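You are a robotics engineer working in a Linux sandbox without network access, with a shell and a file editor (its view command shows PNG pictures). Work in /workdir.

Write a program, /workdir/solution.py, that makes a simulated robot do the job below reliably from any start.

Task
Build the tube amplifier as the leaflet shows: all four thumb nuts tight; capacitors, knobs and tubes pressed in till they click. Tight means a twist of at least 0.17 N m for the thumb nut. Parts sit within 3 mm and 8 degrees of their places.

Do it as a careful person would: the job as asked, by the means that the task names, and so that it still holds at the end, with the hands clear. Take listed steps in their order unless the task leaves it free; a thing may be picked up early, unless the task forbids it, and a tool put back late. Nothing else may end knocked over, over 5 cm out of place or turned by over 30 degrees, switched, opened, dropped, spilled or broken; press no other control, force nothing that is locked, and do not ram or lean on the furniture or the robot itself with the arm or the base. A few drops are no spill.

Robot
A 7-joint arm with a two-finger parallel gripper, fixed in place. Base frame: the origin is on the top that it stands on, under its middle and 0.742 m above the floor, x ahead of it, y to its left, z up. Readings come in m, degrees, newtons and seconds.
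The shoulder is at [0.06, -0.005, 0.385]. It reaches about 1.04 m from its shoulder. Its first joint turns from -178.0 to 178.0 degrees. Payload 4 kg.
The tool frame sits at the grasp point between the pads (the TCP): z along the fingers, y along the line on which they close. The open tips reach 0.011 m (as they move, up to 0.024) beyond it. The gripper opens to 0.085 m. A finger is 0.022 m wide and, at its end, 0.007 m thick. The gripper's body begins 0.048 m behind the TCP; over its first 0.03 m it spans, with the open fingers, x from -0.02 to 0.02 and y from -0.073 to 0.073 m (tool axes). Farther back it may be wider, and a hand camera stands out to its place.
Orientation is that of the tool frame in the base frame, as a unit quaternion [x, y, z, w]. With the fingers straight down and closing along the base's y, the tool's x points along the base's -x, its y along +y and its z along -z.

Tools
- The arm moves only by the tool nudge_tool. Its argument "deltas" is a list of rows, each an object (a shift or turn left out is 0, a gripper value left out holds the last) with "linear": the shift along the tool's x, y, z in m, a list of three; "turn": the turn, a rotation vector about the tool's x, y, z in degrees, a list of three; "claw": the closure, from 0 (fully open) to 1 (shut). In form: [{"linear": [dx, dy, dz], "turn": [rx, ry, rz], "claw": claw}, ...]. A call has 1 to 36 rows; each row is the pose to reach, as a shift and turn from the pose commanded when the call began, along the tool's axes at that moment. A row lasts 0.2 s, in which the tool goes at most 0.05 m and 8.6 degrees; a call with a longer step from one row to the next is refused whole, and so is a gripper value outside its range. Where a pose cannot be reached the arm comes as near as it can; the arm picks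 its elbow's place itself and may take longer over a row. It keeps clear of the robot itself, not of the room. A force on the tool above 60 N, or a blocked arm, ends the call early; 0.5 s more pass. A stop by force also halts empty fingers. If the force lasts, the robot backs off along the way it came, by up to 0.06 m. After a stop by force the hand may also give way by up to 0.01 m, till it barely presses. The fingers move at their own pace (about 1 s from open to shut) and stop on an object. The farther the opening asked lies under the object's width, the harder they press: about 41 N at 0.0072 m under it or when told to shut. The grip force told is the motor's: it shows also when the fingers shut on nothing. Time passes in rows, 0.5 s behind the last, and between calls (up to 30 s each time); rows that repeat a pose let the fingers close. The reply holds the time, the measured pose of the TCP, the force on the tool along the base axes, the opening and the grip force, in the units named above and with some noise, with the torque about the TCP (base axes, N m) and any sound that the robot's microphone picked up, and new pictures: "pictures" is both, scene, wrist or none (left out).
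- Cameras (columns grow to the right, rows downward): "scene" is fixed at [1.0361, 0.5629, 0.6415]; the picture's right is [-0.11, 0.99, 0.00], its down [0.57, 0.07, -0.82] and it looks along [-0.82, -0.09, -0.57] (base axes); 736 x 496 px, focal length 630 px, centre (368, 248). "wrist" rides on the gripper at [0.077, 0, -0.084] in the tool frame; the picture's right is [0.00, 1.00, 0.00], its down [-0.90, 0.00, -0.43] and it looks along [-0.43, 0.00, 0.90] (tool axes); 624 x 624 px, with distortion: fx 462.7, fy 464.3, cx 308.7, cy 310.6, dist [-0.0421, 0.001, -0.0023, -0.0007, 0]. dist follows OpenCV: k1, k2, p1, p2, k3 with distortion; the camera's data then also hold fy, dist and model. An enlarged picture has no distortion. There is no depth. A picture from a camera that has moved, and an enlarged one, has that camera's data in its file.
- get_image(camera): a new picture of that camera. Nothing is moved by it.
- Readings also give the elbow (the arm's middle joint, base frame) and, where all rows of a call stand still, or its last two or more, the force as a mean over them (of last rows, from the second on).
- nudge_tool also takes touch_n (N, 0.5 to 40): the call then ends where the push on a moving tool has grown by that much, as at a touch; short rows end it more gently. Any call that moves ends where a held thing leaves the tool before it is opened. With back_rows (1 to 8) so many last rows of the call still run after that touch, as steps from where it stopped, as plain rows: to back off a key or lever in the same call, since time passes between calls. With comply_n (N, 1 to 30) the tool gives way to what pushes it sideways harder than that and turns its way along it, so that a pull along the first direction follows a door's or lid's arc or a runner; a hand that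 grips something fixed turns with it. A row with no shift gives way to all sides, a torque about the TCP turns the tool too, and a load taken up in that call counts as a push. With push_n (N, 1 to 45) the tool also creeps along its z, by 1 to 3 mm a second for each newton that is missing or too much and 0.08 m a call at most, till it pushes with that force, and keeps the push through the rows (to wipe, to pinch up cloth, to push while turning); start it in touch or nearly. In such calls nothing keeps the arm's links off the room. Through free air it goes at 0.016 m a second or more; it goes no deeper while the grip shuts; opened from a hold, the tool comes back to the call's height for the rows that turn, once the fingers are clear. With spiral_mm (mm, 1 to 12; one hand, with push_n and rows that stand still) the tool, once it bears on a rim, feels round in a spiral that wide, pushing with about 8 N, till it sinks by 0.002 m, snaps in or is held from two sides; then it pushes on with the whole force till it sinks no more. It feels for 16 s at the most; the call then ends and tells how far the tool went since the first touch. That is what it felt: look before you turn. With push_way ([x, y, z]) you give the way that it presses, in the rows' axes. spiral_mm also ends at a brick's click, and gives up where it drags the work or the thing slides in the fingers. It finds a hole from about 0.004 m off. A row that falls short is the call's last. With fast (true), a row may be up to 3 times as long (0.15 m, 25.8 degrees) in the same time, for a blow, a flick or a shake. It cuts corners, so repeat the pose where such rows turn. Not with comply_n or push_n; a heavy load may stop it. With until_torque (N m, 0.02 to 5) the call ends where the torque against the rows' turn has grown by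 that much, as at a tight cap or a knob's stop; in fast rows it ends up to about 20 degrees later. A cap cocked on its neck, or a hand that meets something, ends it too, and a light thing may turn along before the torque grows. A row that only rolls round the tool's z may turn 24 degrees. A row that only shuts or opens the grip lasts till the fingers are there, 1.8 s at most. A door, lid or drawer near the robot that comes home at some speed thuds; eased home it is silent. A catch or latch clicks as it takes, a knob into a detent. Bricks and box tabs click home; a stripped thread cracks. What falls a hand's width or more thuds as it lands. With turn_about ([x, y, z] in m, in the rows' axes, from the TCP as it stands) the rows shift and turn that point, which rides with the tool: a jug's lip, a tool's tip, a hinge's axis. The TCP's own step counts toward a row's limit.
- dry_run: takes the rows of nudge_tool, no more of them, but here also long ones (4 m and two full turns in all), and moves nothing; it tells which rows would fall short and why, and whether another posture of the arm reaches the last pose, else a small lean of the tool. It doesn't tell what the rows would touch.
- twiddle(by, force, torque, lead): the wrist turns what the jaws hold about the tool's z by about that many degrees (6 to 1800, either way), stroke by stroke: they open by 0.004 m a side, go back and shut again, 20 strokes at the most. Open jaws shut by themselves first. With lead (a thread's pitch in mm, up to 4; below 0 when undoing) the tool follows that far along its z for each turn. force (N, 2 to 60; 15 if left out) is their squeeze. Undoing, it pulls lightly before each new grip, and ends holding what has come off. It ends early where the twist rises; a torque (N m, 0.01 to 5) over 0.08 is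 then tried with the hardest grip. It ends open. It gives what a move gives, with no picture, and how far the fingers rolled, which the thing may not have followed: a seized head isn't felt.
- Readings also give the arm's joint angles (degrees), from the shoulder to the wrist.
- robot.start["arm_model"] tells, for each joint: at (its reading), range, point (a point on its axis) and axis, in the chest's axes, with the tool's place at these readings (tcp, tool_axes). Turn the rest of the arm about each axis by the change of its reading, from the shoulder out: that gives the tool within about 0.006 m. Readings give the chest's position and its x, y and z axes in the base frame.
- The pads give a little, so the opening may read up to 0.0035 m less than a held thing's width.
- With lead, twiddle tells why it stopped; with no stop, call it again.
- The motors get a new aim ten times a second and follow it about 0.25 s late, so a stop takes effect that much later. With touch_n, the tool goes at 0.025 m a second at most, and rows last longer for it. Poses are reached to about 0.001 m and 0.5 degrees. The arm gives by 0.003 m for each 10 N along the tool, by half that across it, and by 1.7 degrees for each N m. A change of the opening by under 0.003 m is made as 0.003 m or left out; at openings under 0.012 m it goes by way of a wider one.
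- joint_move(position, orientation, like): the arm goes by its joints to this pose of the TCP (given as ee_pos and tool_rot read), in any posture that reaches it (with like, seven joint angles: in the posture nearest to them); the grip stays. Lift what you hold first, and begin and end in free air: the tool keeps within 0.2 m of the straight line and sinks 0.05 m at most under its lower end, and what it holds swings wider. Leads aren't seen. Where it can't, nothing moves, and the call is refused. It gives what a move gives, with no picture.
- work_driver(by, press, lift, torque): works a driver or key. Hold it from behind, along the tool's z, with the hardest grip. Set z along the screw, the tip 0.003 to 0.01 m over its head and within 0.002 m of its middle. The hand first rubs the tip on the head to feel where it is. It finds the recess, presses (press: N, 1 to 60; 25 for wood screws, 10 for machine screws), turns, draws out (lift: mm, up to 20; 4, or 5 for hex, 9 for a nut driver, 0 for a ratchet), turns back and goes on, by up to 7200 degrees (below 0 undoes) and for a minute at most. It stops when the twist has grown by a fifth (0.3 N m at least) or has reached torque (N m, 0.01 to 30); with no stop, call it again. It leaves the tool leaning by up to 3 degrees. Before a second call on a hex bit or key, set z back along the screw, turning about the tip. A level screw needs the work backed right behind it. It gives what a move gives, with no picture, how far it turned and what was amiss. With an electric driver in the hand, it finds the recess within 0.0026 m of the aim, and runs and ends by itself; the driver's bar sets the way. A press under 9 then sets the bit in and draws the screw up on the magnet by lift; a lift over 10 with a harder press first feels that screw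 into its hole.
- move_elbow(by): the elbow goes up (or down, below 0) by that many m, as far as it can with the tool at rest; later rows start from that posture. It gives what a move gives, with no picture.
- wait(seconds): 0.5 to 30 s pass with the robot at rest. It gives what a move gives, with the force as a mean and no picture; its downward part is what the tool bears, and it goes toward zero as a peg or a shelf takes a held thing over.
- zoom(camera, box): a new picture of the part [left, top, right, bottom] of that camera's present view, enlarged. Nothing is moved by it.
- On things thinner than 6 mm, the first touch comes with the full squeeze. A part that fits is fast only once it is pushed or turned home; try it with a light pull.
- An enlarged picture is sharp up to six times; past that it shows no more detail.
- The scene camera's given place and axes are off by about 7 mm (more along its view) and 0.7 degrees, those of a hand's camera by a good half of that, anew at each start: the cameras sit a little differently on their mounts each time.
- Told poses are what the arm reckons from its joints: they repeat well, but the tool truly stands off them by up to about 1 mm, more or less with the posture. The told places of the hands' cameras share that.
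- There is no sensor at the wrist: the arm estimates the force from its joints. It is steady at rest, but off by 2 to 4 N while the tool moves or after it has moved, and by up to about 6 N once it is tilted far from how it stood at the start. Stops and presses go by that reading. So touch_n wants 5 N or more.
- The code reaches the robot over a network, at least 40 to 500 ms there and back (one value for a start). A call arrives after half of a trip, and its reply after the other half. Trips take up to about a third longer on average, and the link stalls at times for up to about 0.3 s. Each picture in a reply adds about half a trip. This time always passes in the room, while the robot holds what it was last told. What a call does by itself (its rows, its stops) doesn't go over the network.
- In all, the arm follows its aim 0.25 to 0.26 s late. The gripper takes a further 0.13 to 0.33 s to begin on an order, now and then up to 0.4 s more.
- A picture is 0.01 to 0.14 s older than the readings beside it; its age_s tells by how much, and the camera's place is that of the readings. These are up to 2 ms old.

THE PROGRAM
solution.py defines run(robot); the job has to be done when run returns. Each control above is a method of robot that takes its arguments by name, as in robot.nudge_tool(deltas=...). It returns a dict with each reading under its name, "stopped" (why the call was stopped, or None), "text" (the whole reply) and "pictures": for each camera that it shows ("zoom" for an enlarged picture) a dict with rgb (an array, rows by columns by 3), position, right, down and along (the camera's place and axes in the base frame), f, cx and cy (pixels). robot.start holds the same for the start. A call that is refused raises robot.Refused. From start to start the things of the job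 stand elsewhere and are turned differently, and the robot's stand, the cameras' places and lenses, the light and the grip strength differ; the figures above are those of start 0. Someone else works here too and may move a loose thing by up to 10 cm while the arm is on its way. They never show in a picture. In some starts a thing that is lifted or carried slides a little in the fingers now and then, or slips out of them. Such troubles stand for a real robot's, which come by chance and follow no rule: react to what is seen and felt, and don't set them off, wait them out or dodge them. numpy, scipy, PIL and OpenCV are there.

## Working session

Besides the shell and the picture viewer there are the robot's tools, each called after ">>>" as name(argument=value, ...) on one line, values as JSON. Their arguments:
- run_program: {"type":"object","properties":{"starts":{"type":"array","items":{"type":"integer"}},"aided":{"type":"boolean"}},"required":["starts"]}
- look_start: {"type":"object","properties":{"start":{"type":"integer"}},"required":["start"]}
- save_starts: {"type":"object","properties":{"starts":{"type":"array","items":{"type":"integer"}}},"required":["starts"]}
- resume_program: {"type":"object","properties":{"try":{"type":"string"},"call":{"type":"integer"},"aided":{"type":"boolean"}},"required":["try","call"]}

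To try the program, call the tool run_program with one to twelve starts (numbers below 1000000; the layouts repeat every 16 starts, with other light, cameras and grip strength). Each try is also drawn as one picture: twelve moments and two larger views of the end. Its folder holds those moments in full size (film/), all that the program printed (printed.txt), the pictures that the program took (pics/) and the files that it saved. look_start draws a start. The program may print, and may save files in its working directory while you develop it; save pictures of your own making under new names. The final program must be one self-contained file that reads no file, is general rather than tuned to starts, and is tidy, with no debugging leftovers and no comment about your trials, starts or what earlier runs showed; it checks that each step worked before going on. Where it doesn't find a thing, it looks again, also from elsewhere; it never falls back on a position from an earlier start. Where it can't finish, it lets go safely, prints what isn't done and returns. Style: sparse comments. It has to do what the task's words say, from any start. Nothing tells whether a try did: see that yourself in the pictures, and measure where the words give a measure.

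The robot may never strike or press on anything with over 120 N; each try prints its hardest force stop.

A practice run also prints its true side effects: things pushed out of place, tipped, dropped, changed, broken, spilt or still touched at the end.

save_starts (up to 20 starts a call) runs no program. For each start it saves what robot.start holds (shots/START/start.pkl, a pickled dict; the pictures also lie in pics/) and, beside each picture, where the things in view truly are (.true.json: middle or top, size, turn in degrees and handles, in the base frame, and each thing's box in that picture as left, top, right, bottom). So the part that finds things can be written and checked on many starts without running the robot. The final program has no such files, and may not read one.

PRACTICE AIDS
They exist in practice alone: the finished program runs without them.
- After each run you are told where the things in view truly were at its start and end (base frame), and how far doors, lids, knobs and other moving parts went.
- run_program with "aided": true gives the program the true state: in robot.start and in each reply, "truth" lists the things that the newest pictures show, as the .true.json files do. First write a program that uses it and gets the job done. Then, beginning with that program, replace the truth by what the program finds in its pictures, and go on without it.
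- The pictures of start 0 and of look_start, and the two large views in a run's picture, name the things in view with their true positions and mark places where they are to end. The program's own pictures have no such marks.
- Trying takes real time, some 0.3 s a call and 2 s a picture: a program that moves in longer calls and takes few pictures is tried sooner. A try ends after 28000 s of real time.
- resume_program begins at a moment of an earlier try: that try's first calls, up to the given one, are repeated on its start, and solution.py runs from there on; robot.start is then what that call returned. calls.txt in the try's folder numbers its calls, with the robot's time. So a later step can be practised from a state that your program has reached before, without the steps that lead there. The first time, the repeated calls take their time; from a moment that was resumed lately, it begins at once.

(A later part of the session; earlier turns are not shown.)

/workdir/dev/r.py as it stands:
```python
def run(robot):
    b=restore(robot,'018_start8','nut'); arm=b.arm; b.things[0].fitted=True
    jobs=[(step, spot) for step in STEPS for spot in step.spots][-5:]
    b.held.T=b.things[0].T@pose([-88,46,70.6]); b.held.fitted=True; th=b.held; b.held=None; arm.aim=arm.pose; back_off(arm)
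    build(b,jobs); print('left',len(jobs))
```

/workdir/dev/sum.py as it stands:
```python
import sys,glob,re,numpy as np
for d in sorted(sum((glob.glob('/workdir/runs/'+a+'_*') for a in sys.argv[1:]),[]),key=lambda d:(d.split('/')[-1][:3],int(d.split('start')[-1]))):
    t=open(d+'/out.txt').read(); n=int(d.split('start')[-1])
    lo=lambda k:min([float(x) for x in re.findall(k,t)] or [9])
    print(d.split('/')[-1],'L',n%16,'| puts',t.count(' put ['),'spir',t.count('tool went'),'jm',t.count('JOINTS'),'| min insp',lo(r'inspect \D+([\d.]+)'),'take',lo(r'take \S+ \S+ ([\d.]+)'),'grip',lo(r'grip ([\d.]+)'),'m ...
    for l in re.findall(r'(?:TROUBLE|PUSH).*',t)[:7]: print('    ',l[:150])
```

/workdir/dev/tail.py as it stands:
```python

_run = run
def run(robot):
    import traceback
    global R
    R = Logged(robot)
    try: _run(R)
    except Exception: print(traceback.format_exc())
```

>>> run_program(starts=[64,66,67,68,69,70,71,73], aided=true)

```text
start 64: the program ran to its end; ended at 623 s after 341 calls; force stops 0; side effects: none; picture: runs/023_start64/film.png
truly, at the start (base frame, m): amplifier plinth middle [0.159, 0.549, 0.044], turned 42.0 degrees; circuit board middle [-0.081, 0.426, 0.03], turned 42.0 degrees; cover plate middle [0.349, 0.741, 0.026], turned 42.0 degrees; brass spacer middle [-0.046, 0.276, 0.021], turned 42.0 degrees; brass spacer middle [-0.009, 0.31, 0.021], turned 42.0 degrees; brass spacer middle [0.197, 0.308, 0.012], turned -108.0 degrees; brass spacer middle [0.153, 0.226, 0.012], turned -61.0 degrees; capacitor middle [-0.002, 0.593, 0.016], turned -54.0 degrees; capacitor middle [0.048, 0.623, 0.016], turned -66.0 degrees; thumb nut middle [0.405, 0.51, 0.004], turned -61.0 degrees; thumb nut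 middle [0.495, 0.616, 0.004], turned -53.0 degrees; thumb nut middle [0.521, 0.667, 0.01], turned 87.0 degrees; thumb nut middle [0.514, 0.544, 0.004], turned 43.0 degrees; amplifier tube middle [0.151, 0.698, 0.021], turned -103.0 degrees; amplifier tube middle [0.215, 0.857, 0.016], turned 74.0 degrees; control knob middle [0.32, 0.528, 0.016], turned 32.0 degrees
truly, at the end (base frame, m): amplifier plinth middle [0.159, 0.549, 0.044], turned 42.0 degrees; circuit board middle [0.159, 0.55, 0.061], turned 42.0 degrees; cover plate middle [0.349, 0.742, 0.026], turned 42.0 degrees; brass spacer middle [0.255, 0.575, 0.055], turned 76.0 degrees; brass spacer middle [0.194, 0.643, 0.055], turned 80.0 degrees; brass spacer middle [0.064, 0.524, 0.055], turned -85.0 degrees; brass spacer middle [0.125, 0.456, 0.055], turned -38.0 degrees; capacitor middle [0.115, 0.568, 0.052], turned -77.0 degrees; capacitor middle [0.146, 0.596, 0.052], turned -25.0 degrees; thumb nut middle [0.405, 0.51, 0.004], turned -61.0 degrees; thumb nut middle [0.495, 0.616, 0.004], turned -53.0 degrees; thumb nut middle [0.521, 0.667, 0.01], turned 87.0 degrees; thumb nut middle [0.514, 0.544, 0.004], turned 43.0 degrees; amplifier tube middle [0.151, 0.698, 0.021], turned -103.0 degrees; amplifier tube middle [0.215, 0.858, 0.016], turned 74.0 degrees; control knob middle [0.32, 0.528, 0.016], turned 32.0 degrees

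start 66: the program ran to its end; ended at 641 s after 385 calls; force stops 0; side effects: none; picture: runs/023_start66/film.png
truly, at the start (base frame, m): amplifier plinth middle [0.475, 0.267, 0.042], turned -3.0 degrees; circuit board middle [0.219, 0.35, 0.028], turned -3.0 degrees; cover plate middle [0.746, 0.268, 0.023], turned -3.0 degrees; brass spacer middle [0.182, 0.138, 0.019], turned -100.0 degrees; brass spacer middle [0.188, 0.216, 0.019], turned -3.0 degrees; brass spacer middle [0.332, 0.011, 0.01], turned 92.0 degrees; brass spacer middle [0.433, 0.051, 0.01], turned -161.0 degrees; capacitor middle [0.399, 0.425, 0.014], turned -16.0 degrees; capacitor middle [0.348, 0.42, 0.014], turned -132.0 degrees; thumb nut middle [0.646, 0.168, 0.011], turned -3.0 degrees; thumb nut middle [0.697, 0.088, 0.002], turned 77.0 degrees; thumb nut middle [0.79, 0.107, 0.011], turned 60.0 degrees; thumb nut middle [0.712, 0.137, 0.011], turned -54.0 degrees; amplifier tube middle [0.49, 0.397, 0.018], turned -84.0 degrees; amplifier tube middle [0.736, 0.379, 0.042], turned -3.0 degrees; control knob middle [0.386, 0.158, 0.013], turned 107.0 degrees
truly, at the end (base frame, m): amplifier plinth middle [0.476, 0.267, 0.042], turned -3.0 degrees; circuit board middle [0.476, 0.267, 0.059], turned -3.0 degrees; cover plate middle [0.745, 0.269, 0.023], turned -4.0 degrees; brass spacer middle [0.385, 0.226, 0.052], turned -140.0 degrees; brass spacer middle [0.565, 0.308, 0.052], turned -41.0 degrees; brass spacer middle [0.561, 0.217, 0.052], turned 133.0 degrees; brass spacer middle [0.39, 0.318, 0.052], turned -118.0 degrees; capacitor middle [0.457, 0.311, 0.049], turned -123.0 degrees; capacitor middle [0.499, 0.309, 0.049], turned 57.0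 degrees; thumb nut middle [0.646, 0.168, 0.011], turned -3.0 degrees; thumb nut middle [0.697, 0.088, 0.002], turned 77.0 degrees; thumb nut middle [0.79, 0.107, 0.011], turned 60.0 degrees; thumb nut middle [0.712, 0.137, 0.011], turned -54.0 degrees; amplifier tube middle [0.488, 0.397, 0.018], turned -162.0 degrees; amplifier tube middle [0.737, 0.379, 0.042], turned -3.0 degrees; control knob middle [0.386, 0.158, 0.013], turned 107.0 degrees

start 67: the program ran to its end; ended at 1461 s after 502 calls; force stops 0; side effects: none; picture: runs/023_start67/film.png
truly, at the start (base frame, m): amplifier plinth middle [0.413, 0.408, 0.046], turned 10.0 degrees; circuit board middle [0.144, 0.43, 0.032], turned 10.0 degrees; cover plate middle [0.675, 0.471, 0.027], turned 10.0 degrees; brass spacer middle [0.177, 0.193, 0.006], turned 9.0 degrees; brass spacer middle [0.144, 0.293, 0.023], turned 10.0 degrees; brass spacer middle [0.477, 0.182, 0.014], turned -100.0 degrees; brass spacer middle [0.353, 0.206, 0.014], turned -111.0 degrees; capacitor middle [0.38, 0.534, 0.018], turned -34.0 degrees; capacitor middle [0.3, 0.54, 0.018], turned 44.0 degrees; thumb nut middle [0.623, 0.321, 0.015], turned -74.0 degrees; thumb nut middle [0.634, 0.253, 0.006], turned -81.0 degrees; thumb nut middle [0.847, 0.361, 0.015], turned 163.0 degrees; thumb nut middle [0.671, 0.152, 0.006], turned -98.0 degrees; amplifier tube middle [0.484, 0.568, 0.022], turned 19.0 degrees; amplifier tube middle [0.641, 0.576, 0.047], turned 10.0 degrees; control knob middle [0.284, 0.155, 0.008], turned 141.0 degrees
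truly, at the end (base frame, m): amplifier plinth middle [0.413, 0.408, 0.046], turned 10.0 degrees; circuit board middle [0.413, 0.409, 0.063], turned 10.0 degrees; cover plate middle [0.412, 0.408, 0.089], turned 11.0 degrees; brass spacer middle [0.491, 0.469, 0.056], turned -16.0 degrees; thumb nut middle [0.491, 0.469, 0.079], turned -71.0 degrees; thumb nut middle [0.847, 0.361, 0.015], turned 163.0 degrees; thumb nut middle [0.318, 0.437, 0.079], turned -97.0 degrees; amplifier tube middle [0.484, 0.568, 0.022], turned 19.0 degrees; amplifier tube middle [0.641, 0.576, 0.047], turned 10.0 degrees; control knob middle [0.284, 0.155, 0.008], turned 141.0 degrees; control knob middle [0.535, 0.263, 0.008], turned -142.0 degrees; control knob middle [0.374, 0.261, 0.017], turned -161.0 degrees; project board middle [0.411, 0.418, 0.011], turned 10.0 degrees

start 68: the program ran to its end; ended at 473 s after 247 calls; force stops 0; side effects: va can1 on the floor; picture: runs/023_start68/film.png
truly, at the start (base frame, m): amplifier plinth middle [0.48, 0.198, 0.039], turned -13.0 degrees; circuit board middle [0.242, 0.324, 0.025], turned -13.0 degrees; cover plate middle [0.747, 0.154, 0.021], turned -13.0 degrees; brass spacer middle [0.139, 0.208, 0.016], turned -13.0 degrees; brass spacer middle [0.188, 0.197, 0.016], turned -13.0 degrees; brass spacer middle [0.281, 0.069, 0.007], turned 79.0 degrees; brass spacer middle [0.43, -0.022, 0.007], turned 10.0 degrees; capacitor middle [0.441, 0.349, 0.011], turned 99.0 degrees; capacitor middle [0.608, 0.305, 0.011], turned -135.0 degrees; thumb nut middle [0.624, -0.031, -0.001], turned 37.0 degrees; thumb nut middle [0.732, 0.003, 0.008], turned -62.0 degrees; thumb nut middle [0.712, -0.1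, -0.001], turned -107.0 degrees; thumb nut middle [0.668, 0.013, 0.008], turned 166.0 degrees; amplifier tube middle [0.554, 0.305, 0.016], turned -52.0 degrees; amplifier tube middle [0.78, 0.298, 0.016], turned 152.0 degrees; control knob middle [0.55, 0.019, 0.006], turned 111.0 degrees
truly, at the end (base frame, m): amplifier plinth middle [0.48, 0.198, 0.039], turned -13.0 degrees; circuit board middle [0.48, 0.199, 0.056], turned -13.0 degrees; cover plate middle [0.747, 0.154, 0.021], turned -13.0 degrees; brass spacer middle [0.139, 0.208, 0.016], turned -13.0 degrees; brass spacer middle [0.188, 0.197, 0.016], turned -13.0 degrees; brass spacer middle [0.281, 0.069, 0.007], turned 79.0 degrees; brass spacer middle [0.43, -0.022, 0.007], turned 10.0 degrees; capacitor middle [0.509, 0.236, 0.047], turned -93.0 degrees; thumb nut middle [0.624, -0.031, -0.001], turned 37.0 degrees; thumb nut middle [0.732, 0.003, 0.008], turned -62.0 degrees; thumb nut middle [0.712, -0.1, -0.001], turned -107.0 degrees; thumb nut middle [0.668, 0.013, 0.008], turned 166.0 degrees; amplifier tube middle [0.552, 0.303, 0.016], turned -130.0 degrees; amplifier tube middle [0.779, 0.297, 0.016], turned -139.0 degrees; control knob middle [0.55, 0.019, 0.006], turned 111.0 degrees; control knob middle [0.389, 0.102, 0.011], turned -91.0 degrees

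start 69: the program ran to its end; ended at 454 s after 255 calls; force stops 0; side effects: none; picture: runs/023_start69/film.png
truly, at the start (base frame, m): amplifier plinth middle [0.421, 0.419, 0.039], turned 12.0 degrees; circuit board middle [0.152, 0.435, 0.025], turned 12.0 degrees; cover plate middle [0.682, 0.488, 0.021], turned 12.0 degrees; brass spacer middle [0.106, 0.288, 0.016], turned 12.0 degrees; brass spacer middle [0.155, 0.298, 0.016], turned 12.0 degrees; brass spacer middle [0.357, 0.135, 0.007], turned -52.0 degrees; brass spacer middle [0.545, 0.325, 0.016], turned -160.0 degrees; capacitor middle [0.34, 0.535, 0.011], turned 28.0 degrees; capacitor middle [0.393, 0.559, 0.011], turned -165.0 degrees; thumb nut middle [0.604, 0.318, 0.008], turned 127.0 degrees; thumb nut middle [0.832, 0.368, 0.008], turned 39.0 degrees; thumb nut middle [0.671, 0.225, -0.001], turned 144.0 degrees; thumb nut middle [0.695, 0.303, -0.001], turned 152.0 degrees; amplifier tube middle [0.49, 0.553, 0.015], turned -174.0 degrees; amplifier tube middle [0.646, 0.593, 0.04], turned 12.0 degrees; control knob middle [0.449, 0.211, 0.002], turned 71.0 degrees
truly, at the end (base frame, m): amplifier plinth middle [0.421, 0.419, 0.039], turned 12.0 degrees; circuit board middle [0.422, 0.42, 0.056], turned 12.0 degrees; cover plate middle [0.683, 0.488, 0.021], turned 12.0 degrees; brass spacer middle [0.106, 0.288, 0.016], turned 12.0 degrees; brass spacer middle [0.155, 0.298, 0.016], turned 12.0 degrees; brass spacer middle [0.357, 0.135, 0.007], turned -52.0 degrees; brass spacer middle [0.545, 0.325, 0.016], turned -160.0 degrees; capacitor middle [0.433, 0.466, 0.047], turned 118.0 degrees; capacitor middle [0.309, 0.546, 0.011], turned 108.0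 degrees; thumb nut middle [0.604, 0.318, 0.008], turned 127.0 degrees; thumb nut middle [0.832, 0.368, 0.008], turned 39.0 degrees; thumb nut middle [0.671, 0.225, -0.001], turned 144.0 degrees; thumb nut middle [0.695, 0.303, -0.001], turned 152.0 degrees; amplifier tube middle [0.49, 0.55, 0.016], turned -97.0 degrees; amplifier tube middle [0.646, 0.593, 0.04], turned 12.0 degrees; control knob middle [0.449, 0.211, 0.002], turned 71.0 degrees

start 70: the program ran to its end; ended at 1944 s after 756 calls; force stops 0; side effects: none; picture: runs/023_start70/film.png
truly, at the start (base frame, m): amplifier plinth middle [0.493, 0.274, 0.044], turned -5.0 degrees; circuit board middle [0.239, 0.364, 0.03], turned -5.0 degrees; cover plate middle [0.763, 0.267, 0.026], turned -5.0 degrees; brass spacer middle [0.154, 0.235, 0.021], turned -5.0 degrees; brass spacer middle [0.204, 0.231, 0.021], turned -5.0 degrees; brass spacer middle [0.369, 0.072, 0.012], turned -41.0 degrees; brass spacer middle [0.34, 0.095, 0.012], turned -2.0 degrees; capacitor middle [0.538, 0.384, 0.016], turned -149.0 degrees; capacitor middle [0.635, 0.402, 0.016], turned -123.0 degrees; thumb nut middle [0.641, 0.156, 0.013], turned -28.0 degrees; thumb nut middle [0.711, 0.004, 0.004], turned -95.0 degrees; thumb nut middle [0.732, 0.108, 0.013], turned -4.0 degrees; thumb nut middle [0.879, 0.12, 0.013], turned 113.0 degrees; amplifier tube middle [0.687, 0.384, 0.045], turned -5.0 degrees; amplifier tube middle [0.769, 0.417, 0.02], turned 2.0 degrees; control knob middle [0.354, 0.116, 0.009], turned 179.0 degrees
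truly, at the end (base frame, m): amplifier plinth middle [0.493, 0.273, 0.044], turned -5.0 degrees; circuit board middle [0.493, 0.274, 0.061], turned -4.0 degrees; cover plate middle [0.493, 0.274, 0.087], turned -4.0 degrees; brass spacer middle [0.577, 0.221, 0.055], turned -42.0 degrees; brass spacer middle [0.584, 0.312, 0.055], turned -32.0 degrees; thumb nut middle [0.577, 0.221, 0.078], turned 7.0 degrees; thumb nut middle [0.409, 0.326, 0.077], turned -100.0 degrees; thumb nut middle [0.584, 0.312, 0.078], turned 12.0 degrees; thumb nut middle [0.402, 0.234, 0.078], turned 124.0 degrees; amplifier tube middle [0.549, 0.286, 0.099], turned -11.0 degrees; amplifier tube middle [0.44, 0.294, 0.099], turned 44.0 degrees; control knob middle [0.446, 0.241, 0.082], turned -21.0 degrees; control knob middle [0.491, 0.238, 0.082], turned -174.0 degrees; control knob middle [0.536, 0.235, 0.082], turned -90.0 degrees; project board middle [0.494, 0.284, 0.009], turned -5.0 degrees; amplifier leaflet middle [0.515, 0.548, 0.131], turned -5.0 degrees

start 71: the program ran to its end; ended at 2048 s after 725 calls; force stops 0; side effects: none; picture: runs/023_start71/film.png
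truly, at the start (base frame, m): amplifier plinth middle [0.447, 0.222, 0.041], turned -12.0 degrees; circuit board middle [0.206, 0.344, 0.027], turned -12.0 degrees; cover plate middle [0.714, 0.182, 0.023], turned -12.0 degrees; brass spacer middle [0.134, 0.119, 0.009], turned -154.0 degrees; brass spacer middle [0.154, 0.217, 0.018], turned -12.0 degrees; brass spacer middle [0.242, 0.038, 0.009], turned 125.0 degrees; brass spacer middle [0.463, 0.074, 0.018], turned -1.0 degrees; capacitor middle [0.415, 0.359, 0.013], turned 158.0 degrees; capacitor middle [0.366, 0.354, 0.013], turned 133.0 degrees; thumb nut middle [0.616, 0.055, 0.01], turned -178.0 degrees; thumb nut middle [0.612, -0.006, 0.001], turned -16.0 degrees; thumb nut middle [0.761, 0.046, 0.01], turned 80.0 degrees; thumb nut middle [0.715, -0.004, 0.001], turned 61.0 degrees; amplifier tube middle [0.607, 0.292, 0.017], turned 153.0 degrees; amplifier tube middle [0.828, 0.402, 0.008], turned 32.0 degrees; control knob middle [0.398, 0.007, 0.004], turned 8.0 degrees
truly, at the end (base frame, m): amplifier plinth middle [0.447, 0.223, 0.041], turned -12.0 degrees; circuit board middle [0.447, 0.223, 0.058], turned -11.0 degrees; cover plate middle [0.447, 0.223, 0.084], turned -12.0 degrees; brass spacer middle [0.351, 0.195, 0.051], turned -68.0 degrees; brass spacer middle [0.543, 0.25, 0.051], turned -39.0 degrees; brass spacer middle [0.524, 0.16, 0.051], turned 130.0 degrees; thumb nut middle [0.37, 0.285, 0.074], turned -150.0 degrees; thumb nut middle [0.542, 0.25, 0.074], turned -16.0 degrees; thumb nut middle [0.351, 0.195, 0.074], turned 106.0 degrees; thumb nut middle [0.524, 0.16, 0.074], turned -17.0 degrees; amplifier tube middle [0.396, 0.25, 0.096], turned 98.0 degrees; amplifier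 tube middle [0.504, 0.228, 0.096], turned -170.0 degrees; control knob middle [0.484, 0.179, 0.079], turned -25.0 degrees; control knob middle [0.44, 0.188, 0.079], turned -129.0 degrees; control knob middle [0.396, 0.197, 0.079], turned -55.0 degrees; project board middle [0.449, 0.232, 0.006], turned -12.0 degrees

start 73: the program ran to its end; ended at 333 s after 160 calls; force stops 0; side effects: none; picture: runs/023_start73/film.png
truly, at the start (base frame, m): amplifier plinth middle [0.222, 0.518, 0.045], turned 34.0 degrees; circuit board middle [-0.034, 0.433, 0.032], turned 34.0 degrees; cover plate middle [0.438, 0.68, 0.027], turned 34.0 degrees; brass spacer middle [-0.022, 0.279, 0.023], turned 34.0 degrees; brass spacer middle [0.02, 0.306, 0.023], turned 34.0 degrees; brass spacer middle [0.151, 0.268, 0.006], turned 35.0 degrees; brass spacer middle [0.252, 0.385, 0.023], turned 136.0 degrees; capacitor middle [0.031, 0.562, 0.018], turned -116.0 degrees; capacitor middle [0.138, 0.608, 0.018], turned -33.0 degrees; thumb nut middle [0.469, 0.422, 0.006], turned -163.0 degrees; thumb nut middle [0.519, 0.478, 0.006], turned 65.0 degrees; thumb nut middle [0.603, 0.601, 0.015], turned -65.0 degrees; thumb nut middle [0.485, 0.562, 0.015], turned 91.0 degrees; amplifier tube middle [0.17, 0.654, 0.022], turned -164.0 degrees; amplifier tube middle [0.365, 0.763, 0.046], turned 34.0 degrees; control knob middle [0.362, 0.411, 0.008], turned 114.0 degrees
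truly, at the end (base frame, m): amplifier plinth middle [0.222, 0.518, 0.045], turned 34.0 degrees; circuit board middle [0.222, 0.519, 0.063], turned 34.0 degrees; cover plate middle [0.438, 0.68, 0.027], turned 34.0 degrees; brass spacer middle [-0.022, 0.279, 0.023], turned 34.0 degrees; brass spacer middle [0.02, 0.306, 0.023], turned 34.0 degrees; brass spacer middle [0.151, 0.268, 0.006], turned 35.0 degrees; brass spacer middle [0.252, 0.386, 0.023], turned 136.0 degrees; capacitor middle [0.033, 0.562, 0.018], turned -30.0 degrees; capacitor middle [0.137, 0.607, 0.018], turned -122.0 degrees; thumb nut middle [0.469, 0.422, 0.006], turned -163.0 degrees; thumb nut middle [0.519, 0.478, 0.006], turned 65.0 degrees; thumb nut middle [0.603, 0.601, 0.015], turned -65.0 degrees; thumb nut middle [0.485, 0.562, 0.015], turned 91.0 degrees; amplifier tube middle [0.171, 0.652, 0.022], turned -86.0 degrees; amplifier tube middle [0.365, 0.763, 0.046], turned 34.0 degrees; control knob middle [0.362, 0.411, 0.008], turned 114.0 degrees
```

```bash
cd /workdir; python3 dev/sum.py 023
```

```text
023_start64 L 0 | puts 2 spir 1 jm 0 | min insp 0.61 take 0.48 grip 0.95 mark 0.92 seat 0.89 | Not done: cover plate, thumb nut, thumb nut, thumb nut, thumb nut, kno
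     TROUBLE cover plate: the cover plate is not where it was 306
     TROUBLE cover plate: the cover plate is not where it was 323
     TROUBLE cover plate: the cover plate is not where it was 340
023_start66 L 2 | puts 3 spir 1 jm 0 | min insp 0.06 take 0.71 grip 0.32 mark 0.94 seat 0.94 | TypeError: object of type 'numpy.bool' has no len()
     TROUBLE spacer: the arm stopped on its way (stopped in row 7: the held thing left the tool; the commanded pose is now the measured one) 203
     TROUBLE spacer: the spacer does not sit in the fingers as it should 285
     TROUBLE cover plate: the cover plate does not sit in the fingers as it should 347
023_start67 L 3 | puts 3 spir 0 jm 3 | min insp 0.56 take 0.47 grip 0.85 mark 0.0 seat 0.7 | Not done: thumb nut, knob, knob, knob, tube, tube
     TROUBLE spacer: the stud is not where it was 291
     TROUBLE thumb nut: the thumb nut is not where it was 479
     TROUBLE thumb nut: the thumb nut is not where it was 490
     TROUBLE thumb nut: the thumb nut is not where it was 501
023_start68 L 4 | puts 2 spir 0 jm 2 | min insp 0.06 take 0.94 grip 0.95 mark 1.0 seat 0.99 | Not done: capacitor, spacer, spacer, spacer, spacer, cover plate, thum
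     TROUBLE capacitor: the arm stopped on its way (stopped in row 18: the held thing left the tool; the commanded pose is now the measured one) 192
     TROUBLE capacitor: no capacitor is to be seen 223
     TROUBLE capacitor: no capacitor is to be seen 246
023_start69 L 5 | puts 2 spir 0 jm 3 | min insp 0.04 take 0.03 grip 0.92 mark 0.99 seat 0.99 | Not done: capacitor, spacer, spacer, spacer, spacer, cover plate, thum
     TROUBLE capacitor: the capacitor is not where it was 207
     TROUBLE capacitor: there is no free way 226
     TROUBLE capacitor: there is no free way 246
023_start70 L 6 | puts 6 spir 0 jm 1 | min insp 0.42 take 0.53 grip 0.62 mark 0.71 seat 0.62 | The amplifier is built.
     TROUBLE tube: the tube is not where it was 624
     TROUBLE tube: the tube is not where it was 669
     TROUBLE tube: there is no free way 708
023_start71 L 7 | puts 4 spir 2 jm 2 | min insp 0.34 take 0.65 grip 0.6 mark 0.67 seat 0.63 | The amplifier is built.
023_start73 L 9 | puts 3 spir 0 jm 5 | min insp 0.64 take 0.92 grip 0.92 mark 9 seat 1.0 | Not done: capacitor, capacitor, spacer, spacer, spacer, spacer, cover 
     TROUBLE capacitor: there is no free way 91
     TROUBLE capacitor: there is no free way 121
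     TROUBLE capacitor: there is no free way 151
```

```bash
cd /workdir; ls; wc -l src/*.py; cat dev/b.sh; cat dev/ed.py; cat dev/res.sh
```

```text
__pycache__
bak
dev
pics
runs
shots
solution.py
src
start0
   80 src/00_head.py
  139 src/05_shapes.py
  168 src/10_arm.py
   66 src/17_things.py
  154 src/20_vision.py
   77 src/25_finding.py
   80 src/27_parts.py
  164 src/30_bench.py
   93 src/33_spot.py
  132 src/40_planning.py
  132 src/45_survey.py
  184 src/50_handling.py
  176 src/55_fitting.py
 1645 total
#!/bin/bash
# dev build: b.sh [experiment.py]
cd /workdir; cat src/*.py dev/logger.py $1 dev/tail.py > solution.py; python3 -m py_compile solution.py && python3 -m pyflakes solution.py 2>/dev/null | grep -v "redefinition\|imported but" ; n=$(ls -d runs/* | tail -1 | cut -c6-8); mkdir -p bak; cp solution.py bak/sol_after_$n.py
def sub(p,a,b,n=1):
    import glob
    p=glob.glob('/workdir/src/'+p+'*')[0] if p[0].isdigit() else p
    s=open(p).read(); assert a in s,(p,a); open(p,'w').write(s.replace(a,b) if n==0 else s.replace(a,b,n))
def put(p,text):
    """replace top-level function/class (or method, if text is indented) of the same name; append if new"""
    import glob,re
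    p=glob.glob('/workdir/src/'+p+'*')[0]; s=open(p).read(); text=text.strip('\n')
    ind,head=re.match(r'( *)((?:def|class) \w+)',text).groups()
    m=re.search(r'^'+ind+head+r'\b.*?(?=\n\n+ {0,%d}[^ \n]|\n*\Z)'%len(ind),s,re.S|re.M)
    open(p,'w').write(s[:m.start()]+text+s[m.end():] if m else s.rstrip('\n')+('\n\n' if ind else '\n\n\n')+text+'\n\n\n')
def drop(p,head,ind=''):
    import glob,re
    p=glob.glob('/workdir/src/'+p+'*')[0]; s=open(p).read()
    m=re.search(r'^'+ind+head+r'\b.*?\n\n+(?= {0,%d}[^ \n]|\Z)'%len(ind),s,re.S|re.M); open(p,'w').write(s[:m.start()]+s[m.end():])
#!/bin/bash
# res.sh RUN LABEL NJOBS_LEFT [python statements]
cat > /workdir/dev/r.py <<EOF
def run(robot):
    b=restore(robot,'$1','$2'); arm=b.arm; b.things[0].fitted=True
    jobs=[(step, spot) for step in STEPS for spot in step.spots][-$3:]
    $4
    build(b,jobs); print('left',len(jobs))
EOF
/workdir/dev/b.sh dev/r.py
```

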